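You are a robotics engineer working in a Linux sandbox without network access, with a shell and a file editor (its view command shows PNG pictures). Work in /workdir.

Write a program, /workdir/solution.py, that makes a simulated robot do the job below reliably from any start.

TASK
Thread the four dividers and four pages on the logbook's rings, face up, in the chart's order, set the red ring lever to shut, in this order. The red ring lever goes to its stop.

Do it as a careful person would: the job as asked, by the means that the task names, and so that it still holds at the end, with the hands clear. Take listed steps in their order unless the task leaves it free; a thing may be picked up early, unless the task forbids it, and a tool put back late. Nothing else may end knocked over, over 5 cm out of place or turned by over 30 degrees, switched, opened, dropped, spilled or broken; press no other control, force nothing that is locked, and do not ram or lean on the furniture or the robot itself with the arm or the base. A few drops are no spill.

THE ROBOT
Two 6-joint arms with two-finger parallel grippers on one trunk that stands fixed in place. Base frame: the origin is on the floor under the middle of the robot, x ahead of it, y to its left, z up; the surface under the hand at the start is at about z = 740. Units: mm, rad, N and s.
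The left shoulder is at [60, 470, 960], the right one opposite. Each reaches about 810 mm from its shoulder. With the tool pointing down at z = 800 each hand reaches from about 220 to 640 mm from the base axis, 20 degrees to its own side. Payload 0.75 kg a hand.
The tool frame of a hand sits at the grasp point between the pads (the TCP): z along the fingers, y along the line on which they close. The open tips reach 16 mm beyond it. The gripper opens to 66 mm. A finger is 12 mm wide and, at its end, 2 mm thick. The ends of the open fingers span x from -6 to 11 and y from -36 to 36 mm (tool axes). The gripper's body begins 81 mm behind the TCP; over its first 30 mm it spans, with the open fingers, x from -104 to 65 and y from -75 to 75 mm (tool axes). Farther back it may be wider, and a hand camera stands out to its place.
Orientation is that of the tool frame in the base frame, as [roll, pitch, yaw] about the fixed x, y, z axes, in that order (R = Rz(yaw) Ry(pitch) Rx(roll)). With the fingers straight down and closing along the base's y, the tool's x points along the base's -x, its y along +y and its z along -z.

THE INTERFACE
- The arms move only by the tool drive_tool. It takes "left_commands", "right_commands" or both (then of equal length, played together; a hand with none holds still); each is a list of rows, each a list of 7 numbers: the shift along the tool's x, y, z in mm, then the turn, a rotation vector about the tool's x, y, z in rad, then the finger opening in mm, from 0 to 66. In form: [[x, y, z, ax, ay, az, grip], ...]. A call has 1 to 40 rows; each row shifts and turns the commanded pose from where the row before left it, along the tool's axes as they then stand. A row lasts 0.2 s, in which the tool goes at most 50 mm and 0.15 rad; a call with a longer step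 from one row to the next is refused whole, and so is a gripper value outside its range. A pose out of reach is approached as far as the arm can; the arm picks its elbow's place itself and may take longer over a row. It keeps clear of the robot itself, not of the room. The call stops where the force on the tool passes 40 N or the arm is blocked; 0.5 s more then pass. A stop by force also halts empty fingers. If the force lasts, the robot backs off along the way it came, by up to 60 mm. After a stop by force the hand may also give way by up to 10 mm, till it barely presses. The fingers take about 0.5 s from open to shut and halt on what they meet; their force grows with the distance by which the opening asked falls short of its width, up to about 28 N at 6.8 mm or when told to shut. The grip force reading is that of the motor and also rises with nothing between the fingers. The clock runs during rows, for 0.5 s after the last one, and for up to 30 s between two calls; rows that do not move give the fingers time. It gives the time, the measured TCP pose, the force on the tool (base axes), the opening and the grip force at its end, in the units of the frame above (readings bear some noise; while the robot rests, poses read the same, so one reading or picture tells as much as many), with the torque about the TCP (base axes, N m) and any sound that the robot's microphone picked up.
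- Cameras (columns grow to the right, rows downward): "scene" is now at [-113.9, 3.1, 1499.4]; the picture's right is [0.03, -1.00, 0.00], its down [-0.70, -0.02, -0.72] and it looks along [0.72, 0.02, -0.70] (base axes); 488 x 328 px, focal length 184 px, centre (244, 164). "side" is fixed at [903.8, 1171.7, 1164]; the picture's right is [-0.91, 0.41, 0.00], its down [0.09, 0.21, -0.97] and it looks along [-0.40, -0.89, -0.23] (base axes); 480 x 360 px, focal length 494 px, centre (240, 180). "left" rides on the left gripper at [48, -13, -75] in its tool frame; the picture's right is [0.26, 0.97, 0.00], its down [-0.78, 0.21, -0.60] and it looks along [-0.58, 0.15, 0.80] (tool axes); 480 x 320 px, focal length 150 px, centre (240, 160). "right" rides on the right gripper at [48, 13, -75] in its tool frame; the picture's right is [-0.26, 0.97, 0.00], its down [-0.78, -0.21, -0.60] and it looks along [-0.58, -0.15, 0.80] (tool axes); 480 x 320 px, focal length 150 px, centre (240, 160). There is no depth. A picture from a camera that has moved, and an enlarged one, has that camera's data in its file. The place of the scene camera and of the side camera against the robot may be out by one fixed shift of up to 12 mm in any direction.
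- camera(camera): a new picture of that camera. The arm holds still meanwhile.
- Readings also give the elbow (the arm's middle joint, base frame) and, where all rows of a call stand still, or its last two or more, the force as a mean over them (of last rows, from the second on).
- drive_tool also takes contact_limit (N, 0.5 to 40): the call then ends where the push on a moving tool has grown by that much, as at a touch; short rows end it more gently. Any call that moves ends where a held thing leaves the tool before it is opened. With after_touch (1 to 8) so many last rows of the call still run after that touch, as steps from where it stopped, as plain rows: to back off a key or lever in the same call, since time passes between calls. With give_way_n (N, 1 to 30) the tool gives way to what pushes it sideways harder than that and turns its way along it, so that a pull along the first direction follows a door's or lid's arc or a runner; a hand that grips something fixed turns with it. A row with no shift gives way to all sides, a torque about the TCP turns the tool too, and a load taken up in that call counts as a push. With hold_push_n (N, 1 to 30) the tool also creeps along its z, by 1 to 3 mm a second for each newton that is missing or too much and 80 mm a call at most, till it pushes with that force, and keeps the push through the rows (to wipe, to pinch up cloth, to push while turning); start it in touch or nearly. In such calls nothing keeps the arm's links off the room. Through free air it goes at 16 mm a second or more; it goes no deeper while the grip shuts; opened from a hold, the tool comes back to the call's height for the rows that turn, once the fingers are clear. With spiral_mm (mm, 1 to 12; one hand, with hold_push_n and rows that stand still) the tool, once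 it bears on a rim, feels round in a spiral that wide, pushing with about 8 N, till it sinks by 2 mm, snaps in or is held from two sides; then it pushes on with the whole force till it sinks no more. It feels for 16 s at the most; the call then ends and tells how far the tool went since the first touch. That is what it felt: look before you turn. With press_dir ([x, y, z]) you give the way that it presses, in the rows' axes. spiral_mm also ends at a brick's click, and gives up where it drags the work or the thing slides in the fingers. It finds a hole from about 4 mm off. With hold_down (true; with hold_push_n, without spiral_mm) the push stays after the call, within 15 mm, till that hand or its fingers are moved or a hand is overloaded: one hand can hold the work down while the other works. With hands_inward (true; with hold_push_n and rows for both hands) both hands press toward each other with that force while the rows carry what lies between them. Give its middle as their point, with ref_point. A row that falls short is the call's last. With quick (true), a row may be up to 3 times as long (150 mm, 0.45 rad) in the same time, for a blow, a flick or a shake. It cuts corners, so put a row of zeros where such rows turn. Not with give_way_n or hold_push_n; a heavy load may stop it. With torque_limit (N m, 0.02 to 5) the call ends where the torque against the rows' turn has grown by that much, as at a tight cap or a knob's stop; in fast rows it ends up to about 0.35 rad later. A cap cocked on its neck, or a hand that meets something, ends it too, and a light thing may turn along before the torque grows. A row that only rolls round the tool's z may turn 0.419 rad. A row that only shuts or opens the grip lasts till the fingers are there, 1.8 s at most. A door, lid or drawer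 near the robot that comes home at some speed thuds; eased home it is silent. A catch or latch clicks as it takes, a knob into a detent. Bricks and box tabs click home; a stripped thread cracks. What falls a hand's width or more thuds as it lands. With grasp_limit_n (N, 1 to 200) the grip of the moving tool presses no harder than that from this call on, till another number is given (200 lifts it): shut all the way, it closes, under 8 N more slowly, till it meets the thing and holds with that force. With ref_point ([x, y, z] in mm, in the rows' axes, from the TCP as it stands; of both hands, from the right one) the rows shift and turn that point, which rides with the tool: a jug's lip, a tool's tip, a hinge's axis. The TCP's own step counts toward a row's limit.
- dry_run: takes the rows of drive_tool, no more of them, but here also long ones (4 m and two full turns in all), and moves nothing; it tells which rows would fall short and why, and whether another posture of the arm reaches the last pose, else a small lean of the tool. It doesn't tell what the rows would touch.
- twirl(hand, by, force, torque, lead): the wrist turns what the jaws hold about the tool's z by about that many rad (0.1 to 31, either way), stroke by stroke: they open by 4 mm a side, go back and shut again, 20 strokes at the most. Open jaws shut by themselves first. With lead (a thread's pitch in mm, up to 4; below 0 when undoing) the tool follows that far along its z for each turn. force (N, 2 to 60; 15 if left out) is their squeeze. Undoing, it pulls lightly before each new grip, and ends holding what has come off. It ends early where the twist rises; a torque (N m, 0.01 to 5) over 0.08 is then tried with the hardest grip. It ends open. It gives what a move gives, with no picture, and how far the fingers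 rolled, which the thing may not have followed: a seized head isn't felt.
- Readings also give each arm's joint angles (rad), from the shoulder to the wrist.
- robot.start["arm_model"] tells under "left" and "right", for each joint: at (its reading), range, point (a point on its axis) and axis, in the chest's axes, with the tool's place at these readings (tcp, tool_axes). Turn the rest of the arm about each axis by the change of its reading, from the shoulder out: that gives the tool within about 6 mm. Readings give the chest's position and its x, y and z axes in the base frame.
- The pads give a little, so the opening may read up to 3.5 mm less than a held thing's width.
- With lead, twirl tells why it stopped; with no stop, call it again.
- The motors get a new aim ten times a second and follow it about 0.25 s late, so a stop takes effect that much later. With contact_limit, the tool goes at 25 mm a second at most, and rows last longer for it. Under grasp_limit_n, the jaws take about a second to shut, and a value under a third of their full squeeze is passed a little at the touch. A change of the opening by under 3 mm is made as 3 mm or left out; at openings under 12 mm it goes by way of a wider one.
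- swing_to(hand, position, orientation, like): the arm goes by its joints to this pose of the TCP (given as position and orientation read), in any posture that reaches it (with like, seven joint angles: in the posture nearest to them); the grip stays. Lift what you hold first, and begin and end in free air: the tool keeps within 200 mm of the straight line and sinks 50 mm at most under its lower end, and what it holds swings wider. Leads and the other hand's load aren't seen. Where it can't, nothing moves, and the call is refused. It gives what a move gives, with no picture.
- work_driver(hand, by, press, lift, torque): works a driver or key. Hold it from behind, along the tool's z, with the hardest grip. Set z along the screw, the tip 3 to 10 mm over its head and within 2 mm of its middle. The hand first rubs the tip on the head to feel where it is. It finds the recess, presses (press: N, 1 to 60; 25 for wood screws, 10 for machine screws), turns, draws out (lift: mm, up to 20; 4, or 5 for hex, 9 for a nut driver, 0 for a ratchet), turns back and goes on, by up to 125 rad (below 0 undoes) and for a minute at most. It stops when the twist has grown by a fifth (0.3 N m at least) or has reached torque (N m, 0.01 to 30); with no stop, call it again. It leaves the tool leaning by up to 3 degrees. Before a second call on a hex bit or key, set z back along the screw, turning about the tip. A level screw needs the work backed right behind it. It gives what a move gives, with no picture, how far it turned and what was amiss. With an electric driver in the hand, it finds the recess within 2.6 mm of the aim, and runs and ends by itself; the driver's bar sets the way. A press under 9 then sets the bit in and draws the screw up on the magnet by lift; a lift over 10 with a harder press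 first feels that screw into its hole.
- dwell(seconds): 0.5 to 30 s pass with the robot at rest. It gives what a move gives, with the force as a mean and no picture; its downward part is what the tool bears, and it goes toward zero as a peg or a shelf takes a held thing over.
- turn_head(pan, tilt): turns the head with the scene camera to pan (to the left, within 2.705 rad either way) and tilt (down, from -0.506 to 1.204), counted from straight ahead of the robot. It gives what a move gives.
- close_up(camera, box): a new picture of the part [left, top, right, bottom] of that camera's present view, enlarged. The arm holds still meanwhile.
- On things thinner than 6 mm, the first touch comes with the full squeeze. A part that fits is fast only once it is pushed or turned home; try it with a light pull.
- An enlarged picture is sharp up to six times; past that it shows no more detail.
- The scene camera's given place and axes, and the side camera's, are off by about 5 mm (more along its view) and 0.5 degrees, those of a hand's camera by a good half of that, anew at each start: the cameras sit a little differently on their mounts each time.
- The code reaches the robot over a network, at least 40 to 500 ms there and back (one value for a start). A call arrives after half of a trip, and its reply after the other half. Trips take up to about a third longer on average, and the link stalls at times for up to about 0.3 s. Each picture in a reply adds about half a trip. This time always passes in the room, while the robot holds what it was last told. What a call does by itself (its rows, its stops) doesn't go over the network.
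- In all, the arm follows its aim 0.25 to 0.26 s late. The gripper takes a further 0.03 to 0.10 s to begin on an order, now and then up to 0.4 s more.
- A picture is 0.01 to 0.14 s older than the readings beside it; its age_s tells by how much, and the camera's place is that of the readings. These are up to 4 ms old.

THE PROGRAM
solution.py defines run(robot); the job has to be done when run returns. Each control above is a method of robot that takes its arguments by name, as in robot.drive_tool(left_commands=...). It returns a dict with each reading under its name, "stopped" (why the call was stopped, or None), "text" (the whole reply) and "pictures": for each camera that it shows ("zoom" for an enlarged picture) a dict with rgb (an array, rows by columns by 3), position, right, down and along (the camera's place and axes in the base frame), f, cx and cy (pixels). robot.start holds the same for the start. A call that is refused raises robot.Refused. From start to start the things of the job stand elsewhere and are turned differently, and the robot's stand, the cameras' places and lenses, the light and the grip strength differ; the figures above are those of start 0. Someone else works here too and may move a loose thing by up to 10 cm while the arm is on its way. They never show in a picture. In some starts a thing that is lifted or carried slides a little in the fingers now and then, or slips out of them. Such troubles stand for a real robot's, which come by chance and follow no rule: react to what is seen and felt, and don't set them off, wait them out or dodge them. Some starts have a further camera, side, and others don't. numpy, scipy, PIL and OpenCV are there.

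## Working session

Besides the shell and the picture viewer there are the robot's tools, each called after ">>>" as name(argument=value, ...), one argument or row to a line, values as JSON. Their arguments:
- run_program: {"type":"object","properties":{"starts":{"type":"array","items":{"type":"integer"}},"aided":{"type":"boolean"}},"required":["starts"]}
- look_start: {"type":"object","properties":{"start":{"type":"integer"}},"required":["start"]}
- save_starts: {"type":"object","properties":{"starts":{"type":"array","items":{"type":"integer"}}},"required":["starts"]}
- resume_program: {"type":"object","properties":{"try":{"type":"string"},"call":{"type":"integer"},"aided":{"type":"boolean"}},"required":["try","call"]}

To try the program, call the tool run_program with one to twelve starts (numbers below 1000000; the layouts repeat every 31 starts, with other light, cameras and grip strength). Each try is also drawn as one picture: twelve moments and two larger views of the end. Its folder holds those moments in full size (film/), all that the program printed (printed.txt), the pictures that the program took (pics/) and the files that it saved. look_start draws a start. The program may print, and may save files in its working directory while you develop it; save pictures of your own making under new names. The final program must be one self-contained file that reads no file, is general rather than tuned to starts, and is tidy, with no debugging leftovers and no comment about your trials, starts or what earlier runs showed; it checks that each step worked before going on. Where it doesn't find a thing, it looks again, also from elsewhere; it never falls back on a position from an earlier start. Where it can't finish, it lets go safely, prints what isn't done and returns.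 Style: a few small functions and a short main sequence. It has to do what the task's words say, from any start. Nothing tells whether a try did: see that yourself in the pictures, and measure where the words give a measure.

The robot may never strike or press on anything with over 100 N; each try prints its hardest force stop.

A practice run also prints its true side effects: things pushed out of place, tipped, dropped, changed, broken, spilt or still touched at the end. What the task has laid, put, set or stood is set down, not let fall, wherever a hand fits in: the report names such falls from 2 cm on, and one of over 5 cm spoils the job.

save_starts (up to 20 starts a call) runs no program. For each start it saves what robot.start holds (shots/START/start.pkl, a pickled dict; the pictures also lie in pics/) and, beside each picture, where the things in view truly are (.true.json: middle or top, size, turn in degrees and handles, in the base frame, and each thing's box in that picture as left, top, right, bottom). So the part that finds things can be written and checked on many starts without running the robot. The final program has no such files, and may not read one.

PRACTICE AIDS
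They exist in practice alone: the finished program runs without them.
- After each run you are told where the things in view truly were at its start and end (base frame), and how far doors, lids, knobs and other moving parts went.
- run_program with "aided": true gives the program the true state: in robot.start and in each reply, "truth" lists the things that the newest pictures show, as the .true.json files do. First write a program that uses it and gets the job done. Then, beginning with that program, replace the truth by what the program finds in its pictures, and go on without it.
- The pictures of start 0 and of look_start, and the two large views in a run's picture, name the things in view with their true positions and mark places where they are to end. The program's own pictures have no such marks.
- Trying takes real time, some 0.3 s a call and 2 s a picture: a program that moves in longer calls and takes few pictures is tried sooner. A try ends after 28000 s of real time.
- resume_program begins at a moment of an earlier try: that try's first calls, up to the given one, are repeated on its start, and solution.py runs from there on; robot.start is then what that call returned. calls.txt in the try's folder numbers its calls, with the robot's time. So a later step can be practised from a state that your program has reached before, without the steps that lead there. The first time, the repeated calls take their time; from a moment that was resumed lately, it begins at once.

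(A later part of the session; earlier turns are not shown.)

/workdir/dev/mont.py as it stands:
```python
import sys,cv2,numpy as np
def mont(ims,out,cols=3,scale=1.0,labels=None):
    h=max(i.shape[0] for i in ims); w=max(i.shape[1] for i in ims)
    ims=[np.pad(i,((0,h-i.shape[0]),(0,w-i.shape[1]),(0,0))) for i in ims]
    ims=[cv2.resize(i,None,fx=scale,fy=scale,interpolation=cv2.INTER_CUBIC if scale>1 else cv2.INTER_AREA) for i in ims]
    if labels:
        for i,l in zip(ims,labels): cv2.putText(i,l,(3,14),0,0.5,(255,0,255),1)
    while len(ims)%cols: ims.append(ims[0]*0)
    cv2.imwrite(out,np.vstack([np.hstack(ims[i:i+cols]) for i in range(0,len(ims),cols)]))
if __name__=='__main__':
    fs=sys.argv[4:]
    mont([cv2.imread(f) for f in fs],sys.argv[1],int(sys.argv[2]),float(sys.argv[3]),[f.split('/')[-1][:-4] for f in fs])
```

```bash
cd /workdir && cat src/d_room.py src/e_job.py dev/harness.py dev/e9.py dev/mk.sh dev/load.py dev/v.py dev/moved.py
```

```text
# ---------------------------------------------------------------- keeping clear

def hand_points(sign, opening):
    """Points all over the fingers and the gripper's body, in the tool frame."""
    across, out, back, side = grid((0, 1, 5), (0, 1, 5), (0, 1, 20), (-1, 1, 2)).T
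    back = 96 * back ** 1.5
    x0, x1 = np.maximum(-2 - .37 * back, -28), np.minimum(8 + .2 * back, 23)
    y0, y1 = np.minimum(.1 * back, 5), np.minimum(2 + .44 * back, 26)
    fingers = np.c_[x0 + (x1 - x0) * across, side * (opening / 2 + y0 + (y1 - y0) * out), 16 - back]
    rail = grid((-22, 18, 4), (-75, 75, 25), (-105, -80, 3))
    camera = grid((40, 60, 2), (-10, 10, 3), (-97, -77, 3)) - (0, 14 * sign, 0)
    bracket = grid((-112, 18, 8), (-24, 24, 3), (-140, -100, 3))
    wrist = grid((-30, 30, 3), (-30, 30, 3), (-230, -140, 5))
    return fingers, np.r_[rail, camera, bracket, wrist]


def gap_to(points, boxes):
    """The least distance of the points from boxes given as (pose, low corner, high corner)."""
    gaps = []
    for pose, low, high in boxes:
        local = put(inv(pose), points)
        out = np.maximum(low - local, local - high)
        gaps.append((norm(np.maximum(out, 0), axis=1) + np.minimum(out.max(1), 0)).min())
    return min(gaps)


def sheet_box(kind, pose):
    return (pose, (-86, -98, -1), (86, 10, 0)) if kind == "page" else (pose, (-86, -98, -2), (86, 20, 0))


def block_box(kind, pose):
    """The wooden block that a sheet lies on at the start."""
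    return (pose, (-59, -115, -22), (95, 27, -1)) if kind == "page" else (pose, (-50, -135, -47), (90, 50, -2))


FURNITURE = [(np.eye(4), (190, -900, 0), (1200, 900, TABLE)), (np.eye(4), (-300, -560, 0), (180, 560, 833))]

# ---------------------------------------------------------------- the job

LEFT_EDGE = {"page": 10, "divider": 20}
HANGING = frame((360, 24, 935), turn([0, np.pi / 2, 0]))  # hung upright, even a page stays flat


def raised(pose, height):
    return frame((0, 0, height)) @ pose


def backed(pose, distance):
    return pose @ frame((0, 0, -distance))


def side_grip(arm, kind, x, depth, z=0, heading=90, pitch=0, roll=0):
    """A grip on the edge of a sheet that faces this arm, in the sheet's frame."""
    if arm.side == "left":
        return tool_at((x, LEFT_EDGE[kind] - depth, z), -heading, pitch, 180 - roll)
    return tool_at((x, depth - 98, z), heading, pitch, roll)


def park(arm):
    arm.opening = 66
    arm.swing(tool_at((330, 470 * arm.sign, 1030), 0, 90, -90))


class Job:
    def __init__(self, robot):
        self.robot, self.left, self.right = robot, Arm(robot, "left"), Arm(robot, "right")
        park(self.left)
        park(self.right)
        self.scene = Scene(robot)
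        self.scene.survey()
        self.places, self.pile = self.scene.places, 0
        self.blocks = [block_box(thing[0], self.places[thing]) for thing in SHEETS]

    def fix(self, arm):
        return fix_hand(arm, self.scene.edges())

    def obstacles(self, but=None):
        lying = [sheet_box(thing[0], self.places[thing]) for thing in SHEETS if thing in self.places and thing != but]
        return FURNITURE + self.blocks + lying

    def choose_grip(self, arm, thing):
        """The pinch on the sheet's overhanging corner that leaves most room, and its opening."""
        kind, sheet = thing[0], self.places[thing]
        corner = put(sheet @ side_grip(arm, kind, -85.5, 0), TIP)
        others = [box for box in self.obstacles(thing) if gap_to([corner], [box]) < 200]
        shapes = {opening: hand_points(arm.sign, opening) for opening in (26, 34, 42)}
        choices = []
        for sink, heading, pitch, roll, opening in grid((0, 6, 3), (30, 90, 7), (36, 68, 5), (-15, 30, 4), (26, 42, 3)):
            grip = sheet @ side_grip(arm, kind, -73.5, 12, -1 - sink, heading, pitch, roll)
            fingers, body = (put(grip, points) for points in shapes[opening])
            room = min(7, gap_to(fingers, [sheet_box(kind, sheet)]) + 2)
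            if room > 0:
                room = min(room, gap_to(fingers, others), gap_to(body, others) - 7)
                depth = (put(grip, TIP) - corner) @ grip[:3, 2]
                choices.append((room + .5 * min(depth, 13) + 5 * abs(grip[2, 1]), grip, opening, (sink, heading, pitch, roll, opening, room, depth)))
        for _, grip, opening, info in sorted(choices, key=lambda choice: -choice[0]):
            if all(arm.posture(pose) is not None for pose in (grip, raised(backed(grip, 30), 70))):
                debug("grip", thing, np.array(info))
                return grip, opening
        raise Trouble("there is no room to take hold of it")

    def pick(self, thing):
        """Lift the sheet by a corner. Gives the arm, and the sheet's pose in its tool frame."""
        sheet = self.places[thing]
        arm = self.left if sheet[1, 3] > 0 else self.right
        grip, opening = self.choose_grip(arm, thing)
        arm.swing(raised(backed(grip, 30), 70))
        self.fix(arm)
        arm.opening = opening
        arm.go(raised(backed(grip, 30), 8))
        self.fix(arm)
        arm.settle(backed(grip, 22), 1.5, 2)
        arm.go(backed(grip, 4), pace=8)
        arm.settle(grip, 1.2, 3)
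        snap(self, thing)
        arm.jaws(0)
        snap(self, thing)
        del self.places[thing]
        flap = Rotation.align_vectors([-arm.sign * grip[:3, 1]], [sheet[:3, 2]])[0].as_matrix()
        pinch = frame(put(grip, TIP))
        held = inv(grip) @ pinch @ frame(axes=flap) @ inv(pinch) @ sheet
        arm.go(raised(grip, 40), frame((40, -30 * arm.sign, 1000 - sheet[2, 3])) @ grip, pace=20)
        return arm, held

    def hand_over(self, thing, giver, held):
        """Pass the sheet to the other hand; the right one takes the middle of its edge."""
        taker = self.right if giver is self.left else self.left
        x = 0 if taker is self.right else -60
        grip = side_grip(taker, thing[0], x, 20)
        taker.opening = 56
        giver.swing(HANGING @ inv(held))
        taker.swing(backed(HANGING @ grip, 55))
        self.fix(giver)
        self.fix(taker)
        snap(self, thing, giver.pose @ held)
        sheet = giver.pose @ held
        taker.go(sheet @ grip, pace=15)
        taker.settle(sheet @ grip, 2, 2)
        taker.jaws(0)
        snap(self, thing)
        held = inv(taker.pose) @ sheet
        giver.jaws(50)
        giver.go(backed(giver.pose, 60))
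        return taker, held

    def flattest(self, poses_at, opening, pitches=range(10, 75, 3)):
        """The right hand's poses for the least pitch at which all of them are clear and in reach."""
        points, boxes = np.concatenate(hand_points(self.right.sign, opening)), self.obstacles()
        for pitch in pitches:
            poses = poses_at(pitch)
            if all(gap_to(put(pose, points), boxes) > 6 and self.right.posture(pose) is not None for pose in poses):
                debug("pitch", pitch)
                return poses
        raise Trouble("there is no room for the hand beside the binder")

    def watch_posts(self):
        """Put the left hand's camera where it sees the posts from the side, past its own fingers."""
        binder = self.places[BINDER]
        for distance, slope, heading in ((190, 45, 0), (200, 38, 15), (230, 33, 20), (270, 30, 25), (330, 28, 25)):
            eye = POSTS.mean(0) + distance * np.array([0, np.cos(np.radians(slope)), np.sin(np.radians(slope))])
            pose = binder @ tool_at(eye, heading - 90, slope + 20, -90) @ frame(TIP - self.left.mount[:3, 3])
            if self.left.posture(pose) is not None:
                self.left.opening = 66
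                self.left.swing(pose)
                return self.fix(self.left)
        raise Trouble("the left hand cannot get a view of the posts")

    def thread(self, thing, held):
        arm = self.right
        droop = frame((0, -85, 0), turn([-.28 * (thing[0] == "page"), 0, 0])) @ frame((0, 85, 0))
        sheet = HeldSheet(thing, held @ droop)
        middle = frame(-sheet.held[:3, 3])
        low, = self.flattest(lambda pitch: [
            self.places[BINDER] @ tool_at((0, 0, 14), 90, pitch, 0) @ frame(TIP) @ middle], 0)
        arm.swing(raised(backed(low, 60), 90))
        self.watch_posts()
        arm.go(raised(low, 55))
        self.fix(arm)
        for _ in range(14):
            holes = sheet.find_holes(self.scene, arm, self.left)
            off = put(inv(self.places[BINDER]), holes) - POSTS
            aside, height = norm(off[:, :2], axis=1).max(), off[:, 2].max()
            debug("holes", off.ravel())
            if height < -5 and aside < 3.8:
                return
            if height < 10 and aside < 1.6:
                arm.go(self.aligned(holes, -11), pace=3)
            else:
                goal = self.aligned(holes, 5)
                if norm(goal[:3, 3] - arm.pose[:3, 3]) > 8:
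                    arm.go(self.aligned(holes, max(5, height)), goal, pace=10)
                arm.settle(goal, .8, 3)
        raise Trouble("its holes do not go onto the posts")

    def aligned(self, holes, height):
        """The right hand's pose that brings these holes so high above the tips of the posts."""
        posts = put(self.places[BINDER], POSTS + (0, 0, height))
        swivel = Rotation.align_vectors(np.diff(posts, axis=0), np.diff(holes, axis=0))[0].as_matrix()
        return frame(posts.mean(0), swivel) @ frame(-holes.mean(0)) @ self.right.pose

    def lay_down(self, thing):
        """Let the threaded sheet's free edge down on the lower finger, and draw that out."""
        binder, pile = self.places[BINDER], self.pile
        poses = self.flattest(lambda pitch: [binder @ tool_at((0, y, pile + 7), 90, pitch, 0) @ frame((0, 17, 0))
                                             for y in (-88, -114)], 34)
        self.right.jaws(34)
        snap(self, thing)
        self.right.go(*poses, pace=8)
        self.right.go(raised(backed(poses[-1], 30), 100))

# ---- dev harness
import pickle, time, os, traceback
np.set_printoptions(precision=1, suppress=True, linewidth=200)
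LOG = []
PAGE_NAMES = {'shut down page': 'blue', 'cameras page': 'green', 'batteries page': 'yellow', 'start up page': 'red'}
def draw_fit(v, T, E, k=2, gam=.7):
    im = cv2.resize((255*(v.rgb[..., ::-1]/255.)**gam).astype(np.uint8), None, fx=k, fy=k, interpolation=cv2.INTER_CUBIC)
    im[cv2.resize(v.free, im.shape[1::-1]) < .5, 0] = 120
    g, U, n, seen = match_edges(v, T, E, 2)
    for u, a, w in zip(v.pixel(E[:, :3], T), g, U):
        if abs(u).max() < 2000: cv2.circle(im, tuple(int(t) for t in np.round(u*k*16-8)), 18, (0, 255, 0) if a and np.linalg.norm(u-w) < 1.2 else (255, 0, 255), -1, cv2.LINE_AA, 4)
    return im
def debug(*a, show=None):
    print(len(LOG), *a)
    for i, part in enumerate(show or []):
        cv2.imwrite(f'fit{len(LOG):03d}_{a[0]}_{i}.jpg', draw_fit(*part))
class Spy:
    def __init__(s, robot):
        s._r = robot; s.start = robot.start; s.Refused = robot.Refused; s.truth = {t['name']: t for t in robot.start.get('truth', [])}
    def __getattr__(s, name):
        def f(**k):
            r = getattr(s._r, name)(**k); LOG.append((name, k, r))
            s.truth.update({t['name']: t for t in r.get('truth', [])})
            if r['stopped']: print(len(LOG), 'STOPPED', r['stopped'])
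            for line in r['text'].split('\n'):
                if 'sound' in line or 'heard' in line: print(len(LOG), line)
            return r
        return f
def true_places(truth):
    P = {}
    for n, t in truth.items():
        if n in PAGE_NAMES:
            c = np.array(t['own_corners']); d = c[3]+c[2]-c[0]-c[1]; a = np.arctan2(d[1], d[0])
            P['page', PAGE_NAMES[n]] = flat(*c.mean(0)[:2], a, LEVEL['page']) @ frame((0, 44, 0))
        elif 'divider' in n:
            P['divider', n.split()[0]] = flat(*t['centre'][:2], np.radians(t['yaw']+90), LEVEL['divider']) @ frame((0, 44, 0))
        elif 'binder' in n:
            P[BINDER] = flat(*t['centre'][:2], np.radians(t['yaw']+90), LEVEL['binder']) @ frame((0, 32, 0))
    return P
def dzoom(robot, cam, p, k):
    v = View(robot.camera(camera=cam)['pictures'][cam]) if cam != 'side' else View(robot.start['pictures']['side'])
    h = v.size/k/2; u = np.clip(v.pixel(p), h, v.size-h)
    return View(robot.close_up(camera=cam, box=[*map(float, u-h), *map(float, u+h)])['pictures']['zoom'])
def run(robot):
    robot = Spy(robot)
    try: exp(robot)
    except Exception: traceback.print_exc(file=__import__('sys').stdout)
    finally: pickle.dump((robot.start, LOG), open('log.pkl', 'wb'))
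def tname(th): return {v: k for k, v in PAGE_NAMES.items()}[th[1]] if th[0] == 'page' else th[1]+' divider'
SNAP = True
def snap(job, th, S=None):
    if not SNAP: return
    r = job.robot; t = r.truth[tname(th)]; p = np.array(t['centre'])
    v = job.scene.view(p, 4.5)
    if 'side' in r.start['pictures']: dzoom(r, 'side', p, 3.5)
    t = r.truth[tname(th)]
    debug('snap', th, np.array(t.get('own_corners', t['centre'])).astype(int).tolist(), t.get('yaw'), t.get('tilt'), 'w', job.left.width, job.right.width, show=None if S is None else [(v, v.pose, placed(S, OUTLINE[th]))])
SNAP = False
def exp(robot):
    global SNAP
    j = Job(robot)
    for th in j.scene.read_chart()[:2]:
        SNAP = False
        arm, held = j.pick(th)
        arm, held = j.hand_over(th, arm, held)
        if arm is j.left: arm, held = j.hand_over(th, arm, held)
        SNAP = True
        j.thread(th, held); snap(j, th)
        j.lay_down(th); snap(j, th); j.pile += 2 if th[0] == 'divider' else .8
        park(j.left); park(j.right)
#!/bin/sh
# mk.sh experiment.py [extra line]
cd /workdir; cat src/[a-y]*.py dev/harness.py $1 > solution.py; echo "$2" >> solution.py; python3 -m py_compile solution.py
import sys,pickle,glob; sys.path.insert(0,'dev')
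for f in sorted(glob.glob('src/[a-y]*.py')): exec(compile(open(f).read(),f,'exec'))
exec(open('dev/harness.py').read())
from mont import mont
def load(r): return pickle.load(open(sorted(glob.glob('runs/'+r+'*'))[-1]+'/log.pkl','rb'))
def pic(log,i): return View(list(log[i-1][2]['pictures'].values())[0])
def unpack(t):
    v=View.__new__(View); v.rgb,v.pose,v.f,v.centre=t; v.size=np.array(v.rgb.shape[1::-1]); v.free=np.ones(v.rgb.shape[:2],np.float32); return v
def debug(*a,show=None): print(*a)
# v.py RUN cols scale call numbers...  (log numbering)
import sys,pickle,glob; sys.path.insert(0,'dev')
from mont import mont
import numpy as np
run=sorted(glob.glob('runs/'+sys.argv[1]+'*'))[-1]
start,log=pickle.load(open(run+'/log.pkl','rb'))
ims=[];lab=[]
for a in sys.argv[4:]:
    r=[int(x) for x in a.split('-')]
    for i in range(r[0],r[-1]+1):
        for c in log[i-1][2]['pictures'].values():
            ims.append((255*(c['rgb'][...,::-1]/255.)**.7).astype(np.uint8)); lab.append(f"{i} {log[i-1][1].get('camera')}")
mont(ims,'/tmp/a.png',int(sys.argv[2]),float(sys.argv[3]),lab)
import sys,pickle,glob,numpy as np
run=sorted(glob.glob('runs/'+sys.argv[1]+'*'))[-1]
start,log=pickle.load(open(run+'/log.pkl','rb'))
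last={}
for i,(n,k,r) in enumerate(log):
    for t in r.get('truth',[]):
        if len(sys.argv)>2 and not any(a in t['name'] for a in sys.argv[2:]): continue
        c=np.r_[t['centre'],t.get('yaw',0)]
        if t['name'] in last and abs(c-last[t['name']]).max()>1.5: print(i+1,n,t['name'],c); last[t['name']]=c
        last.setdefault(t['name'],c)
```

View /workdir/start0/pics/000_scene.png

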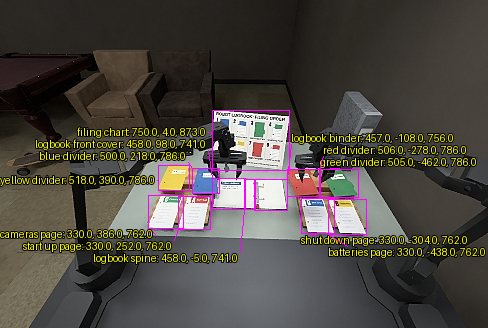

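```bash
cd /workdir && ls runs runs/015*/ && cat runs/015*/printed.txt | cut -c1-260 | head -70; sed -n 40,62p runs/015*/calls.txt | cut -c1-200
```

```text
runs:
003_start0
004_start1
005_start0
005_start1
005_start3
006_start1
007_start1
008_start0
009_start1
009_start2
010_start2
011_start2
012_start2
013_start2
014_start1
015_start1

runs/015_start1/:
calls.txt
film
film.png
fit017_fix_0.jpg
fit019_fix_0.jpg
fit030_fix_0.jpg
fit031_fix_0.jpg
fit039_fix_0.jpg
fit041_fix_0.jpg
fit043_sheet_0.jpg
fit043_sheet_1.jpg
fit049_sheet_0.jpg
fit049_sheet_1.jpg
fit052_sheet_0.jpg
fit052_sheet_1.jpg
fit065_fix_0.jpg
fit067_fix_0.jpg
fit076_fix_0.jpg
fit077_fix_0.jpg
fit086_fix_0.jpg
fit087_fix_0.jpg
fit095_fix_0.jpg
fit097_fix_0.jpg
fit099_sheet_0.jpg
fit099_sheet_1.jpg
fit105_sheet_0.jpg
fit105_sheet_1.jpg
fit110_sheet_0.jpg
fit110_sheet_1.jpg
fit116_sheet_0.jpg
fit116_sheet_1.jpg
fit119_sheet_0.jpg
fit119_sheet_1.jpg
log.pkl
pics
printed.txt
solution.py
14 survey [-0.3 -5.  -8.6 -0.1  0.1 -0.1] 0.9635284139100933
15 grip ('divider', 'blue') [ 0.  30.  36.  15.  34.   6.9 13.8]
17 fix left [ 1.1  2.2  2.8 -0.6 -0.6  3.4] 239 260
19 fix left [-0.3 -3.1 -0.9 -0.1  0.3 -0.3] 132 162
30 fix left [ 4.8 -2.2  3.7 -0.9  0.1  0.6] 266 273
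31 fix right [-15.  -19.9   8.    4.9  -3.4  -0.6] 341 381
36 pitch 28
39 fix left [-1.8 -1.6  3.8 -0.4  0.1  0.3] 224 443
41 fix right [-0.7  1.1 -0.9 -0.1 -0.3 -0.5] 286 369
43 sheet [ 0.   0.   0.   0.3 -0.1  0.1] 0.87 | [ 7.9  1.3 -2.1 -0.6  0.1 -0.2  0.   0.  -0.  -0. ] 0.85 [-1.1 -0.1  0.7 -1.9 -0.   0.9] [15, 26]
43 holes [ 6.1  0.3 41.9  5.3  0.8 42.3]
49 sheet [-0.   0.  -0.   0.4  0.1  1.1] 0.86 | [-1.7 -1.3  1.6 -0.2  0.   0.  -0.   0.   0.  -0. ] 0.86 [ 0.2 -0.5 -0.1  0.3 -0.1 -0.4] [20, 20]
49 holes [ 0.4 -0.5  6.2  0.6 -0.5  5.3]
52 sheet [-0.  -0.  -0.   0.5 -0.   1.1] 0.85 | [ 0.6 -0.1  0.1  0.1  0.   0.  -0.   0.   0.  -0. ] 0.89 [-0.3 -0.7  0.8 -0.2 -0.5  0.8] [25, 24]
52 holes [ 1.1 -0.1 -6.5  1.3 -0.3 -6.5]
54 snap ('divider', 'blue') [459, -79, 786] -97.0 28 w 65.5 0.6
54 pitch 58
57 snap ('divider', 'blue') [459, -81, 772] -97.0 26 w 65.5 33.6
61 snap ('divider', 'blue') [458, -97, 744] -97.0 0 w 65.5 33.6
63 grip ('page', 'blue') [ 0.  40.  44.   0.  34.   6.3 12.9]
65 fix right [-0.7  2.5 -1.5 -1.2 -0.2 -0. ] 265 303
67 fix right [-20.1  17.2  17.9  -1.2  -0.7   0.4] 124 257
76 fix right [ 16.3 -10.6  10.7  -1.6  -1.2   0.1] 304 425
77 fix left [ -3.3  -7.3 -16.4   0.6   0.8  -1.7] 199 239
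86 fix left [-8.1 14.8  1.  -1.4  0.3  4. ] 85 258
87 fix right [ 1.   3.9 10.6  0.6  0.2  0.1] 347 376
92 pitch 22
95 fix left [10.1  0.  -4.6 -0.9  0.7  0.5] 272 338
97 fix right [ 2.7  5.4  2.6 -0.2  0.1 -0.4] 351 378
99 sheet [ 0.5 -1.5 -0.   0.3  0.3  1.7] 0.43 | [ 5.3 -5.6 -3.6 -4.6 -0.  -1.2 -3.  -1.1  2.5  2. ] 0.24 [0. 0. 0. 0. 0. 0.] [0, 0]
99 holes [ 1.3  0.2 48.4  1.3 -0.6 48.8]
105 sheet [-0.   0.   0.   0.3  0.5  2.2] 0.43 | [-11.3   3.2  -2.3   2.2  -2.7  -2.6  -4.3  -4.1   5.2   0.6] 0.17 [ 0.   0.   0.   1.6 -0.2  0.2] [0, 5]
105 holes [-12.7   1.6  -1.2 -11.1   0.2   2.7]
110 sheet [ 0.1 -0.1  0.   1.1 -0.6 -0.8] 0.39 | [-6.4  5.4 -2.7  7.9  5.   0.6 -2.4 -0.3  2.9 -1.3] 0.21 [ 0.   0.   0.  -1.   2.1 -0.7] [0, 7]
110 holes [-6.6  2.   0.1 -7.9  1.6 -6.1]
116 sheet [-0.   0.  -0.   0.9 -1.1 -0.4] 0.37 | [-1.4  4.4 -9.9  4.9  9.1  4.8 -7.3 -0.5 10.2  2.6] 0.2 [ 0.   0.   0.   0.7  2.  -0.5] [0, 7]
116 holes [ -0.1  -0.    4.1  -0.7  -0.3 -10.1]
119 sheet [-0.  -0.1 -0.   1.2 -1.3  0.3] 0.36 | [  1.5  -2.4  11.2  12.    0.4  -1.8 -15.3   4.3   9.5   7.9] 0.31 [ 1.4 -1.2  0.4  1.3  1.1 -0.2] [4, 6]
119 holes [ -0.5  -0.3 -12.4  -0.6  -1.1 -10.6]
121 snap ('page', 'blue') [[306, -193, 762], [307, -301, 762], [478, -301, 762], [477, -193, 762]] None None w 66.1 0.0
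121 pitch 58
124 snap ('page', 'blue') [[306, -193, 762], [307, -301, 762], [478, -301, 762], [477, -193, 762]] None None w 66.1 33.9
128 snap ('page', 'blue') [[306, -193, 762], [307, -301, 762], [478, -301, 762], [477, -193, 762]] None None w 66.1 33.9
40 60.8 s drive_tool
41 60.9 s camera
42 61.5 s close_up
43 61.7 s close_up
44 63.5 s drive_tool
45 65.0 s drive_tool
46 66.5 s drive_tool
47 67.9 s drive_tool
48 68.1 s close_up
49 68.3 s close_up
50 70.5 s drive_tool
51 70.7 s close_up
52 70.9 s close_up
53 71.2 s close_up
54 71.5 s close_up
55 72.9 s drive_tool
56 73.1 s close_up
57 73.3 s close_up
58 77.7 s drive_tool
59 79.3 s drive_tool
60 79.5 s close_up
61 79.7 s close_up
62 83.5 s drive_tool
```

```bash
cd /workdir && python3 dev/v.py 015 3 1.3 51 52 53 54 56 57 60 61
```

```text
(no output)
```

View /tmp/a.png

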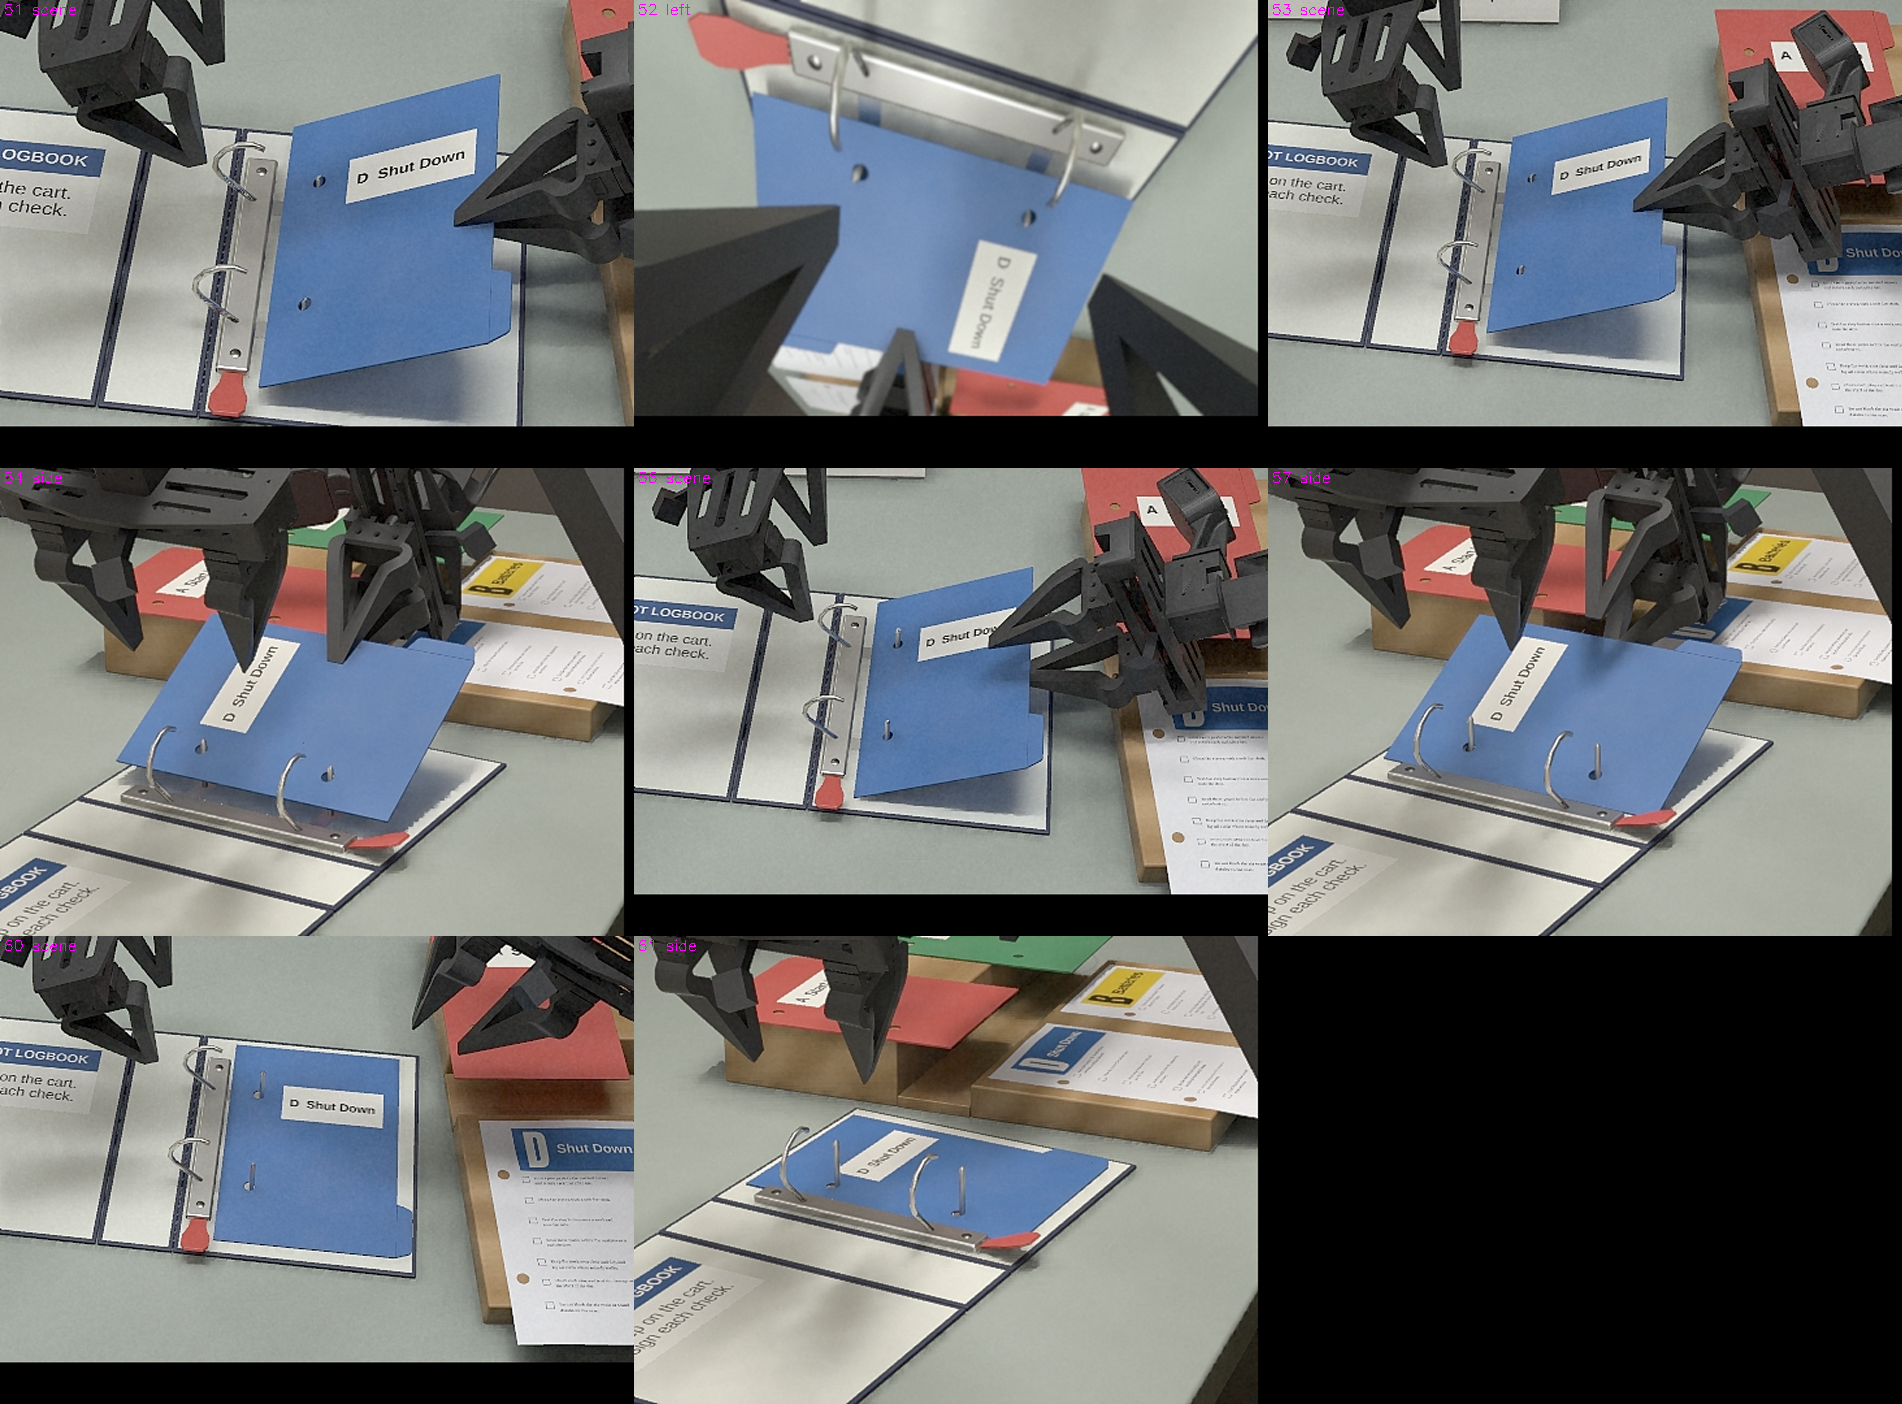

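```bash
cd /workdir && cut -c1-200 runs/014*/printed.txt; ls runs/014*/ | grep snap; python3 dev/mont.py /tmp/a.png 2 0.6 runs/014*/fit*snap*
```

```text
14 survey [-0.3 -5.2 -8.8 -0.1  0.1 -0.1] 0.9643765903307888
14 grip ('page', 'blue') [ 0.  40.  44.   0.  34.   6.3 12.9]
16 fix right [10.  -6.4  3.2  1.9  2.  -5.4] 296 315
18 fix right [ 3.4  1.9  1.3 -0.7  1.2  0.7] 198 204
26 snap ('page', 'blue') [[294, -204, 761], [294, -312, 762], [465, -312, 762], [465, -204, 762]] None None w 66.1 33.9
29 snap ('page', 'blue') [[276, -210, 741], [301, -307, 772], [464, -269, 762], [436, -165, 761]] None None w 66.1 1.2
32 snap ('page', 'blue') [[325, -181, 955], [341, -275, 1006], [409, -344, 871], [380, -258, 813]] None None w 66.1 1.2
35 fix right [ 7.3 -0.4  0.7 -0.6  0.4  0.1] 370 392
36 fix left [-3.2 -6.1  1.9  0.2 -1.2  2.5] 241 271
38 snap ('page', 'blue') [[347, 42, 1021], [352, -66, 1023], [365, -68, 852], [354, 39, 850]] None None w 56.0 1.2
43 snap ('page', 'blue') [[350, 42, 1022], [352, -65, 1023], [368, -67, 853], [355, 40, 851]] None None w 1.4 1.2
48 fix left [-33.5 -31.1   1.5  -3.2   2.5   0.6] 65 251
49 fix right [-3.   0.6 -0.9  0.  -0.  -0.1] 359 458
51 snap ('page', 'blue') [[350, 41, 1022], [343, -67, 1025], [341, -71, 854], [353, 36, 851]] None None w 1.4 55.7
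57 snap ('page', 'blue') [[350, 41, 1021], [354, -66, 1024], [354, -72, 853], [359, 36, 850]] None None w 1.4 1.7
62 fix right [ 1.   3.1 -0.7  0.1  0.1 -0.4] 404 451
65 snap ('page', 'blue') [[384, -20, 825], [372, -115, 875], [541, -138, 871], [554, -40, 831]] None None w 49.6 1.7
66 fix left [ 1.  -1.7  1.4  0.4  0.8  0.9] 203 408
[[-85.    9.6 -28.4]
 [-86.  -93.4   4.3]
 [ 84.5 -96.4  -1. ]
 [ 86.2   7.9 -23.3]]
69 snap ('page', 'blue') [[379, -33, 794], [370, -118, 860], [538, -142, 852], [549, -51, 796]] None None w 49.6 1.7
70 fix left [-0.5 -5.6  2.5 -1.3  1.3  1. ] 172 353
[[-85.1   8.9 -30.3]
 [-86.1 -94.2   3.7]
 [ 83.8 -96.7  -0.9]
 [ 85.7   8.1 -21.5]]
73 snap ('page', 'blue') [[376, -45, 782], [369, -117, 862], [537, -141, 854], [546, -61, 784]] None None w 49.6 1.7
74 fix left [ 1.3 -1.6  1.9  0.3  0.6  1.2] 172 363
[[-84.6   9.1 -29.3]
 [-86.2 -93.7   3.2]
 [ 83.7 -96.6  -0.3]
 [ 85.8   9.  -19.5]]
fit038_snap_0.jpg
fit051_snap_0.jpg
```

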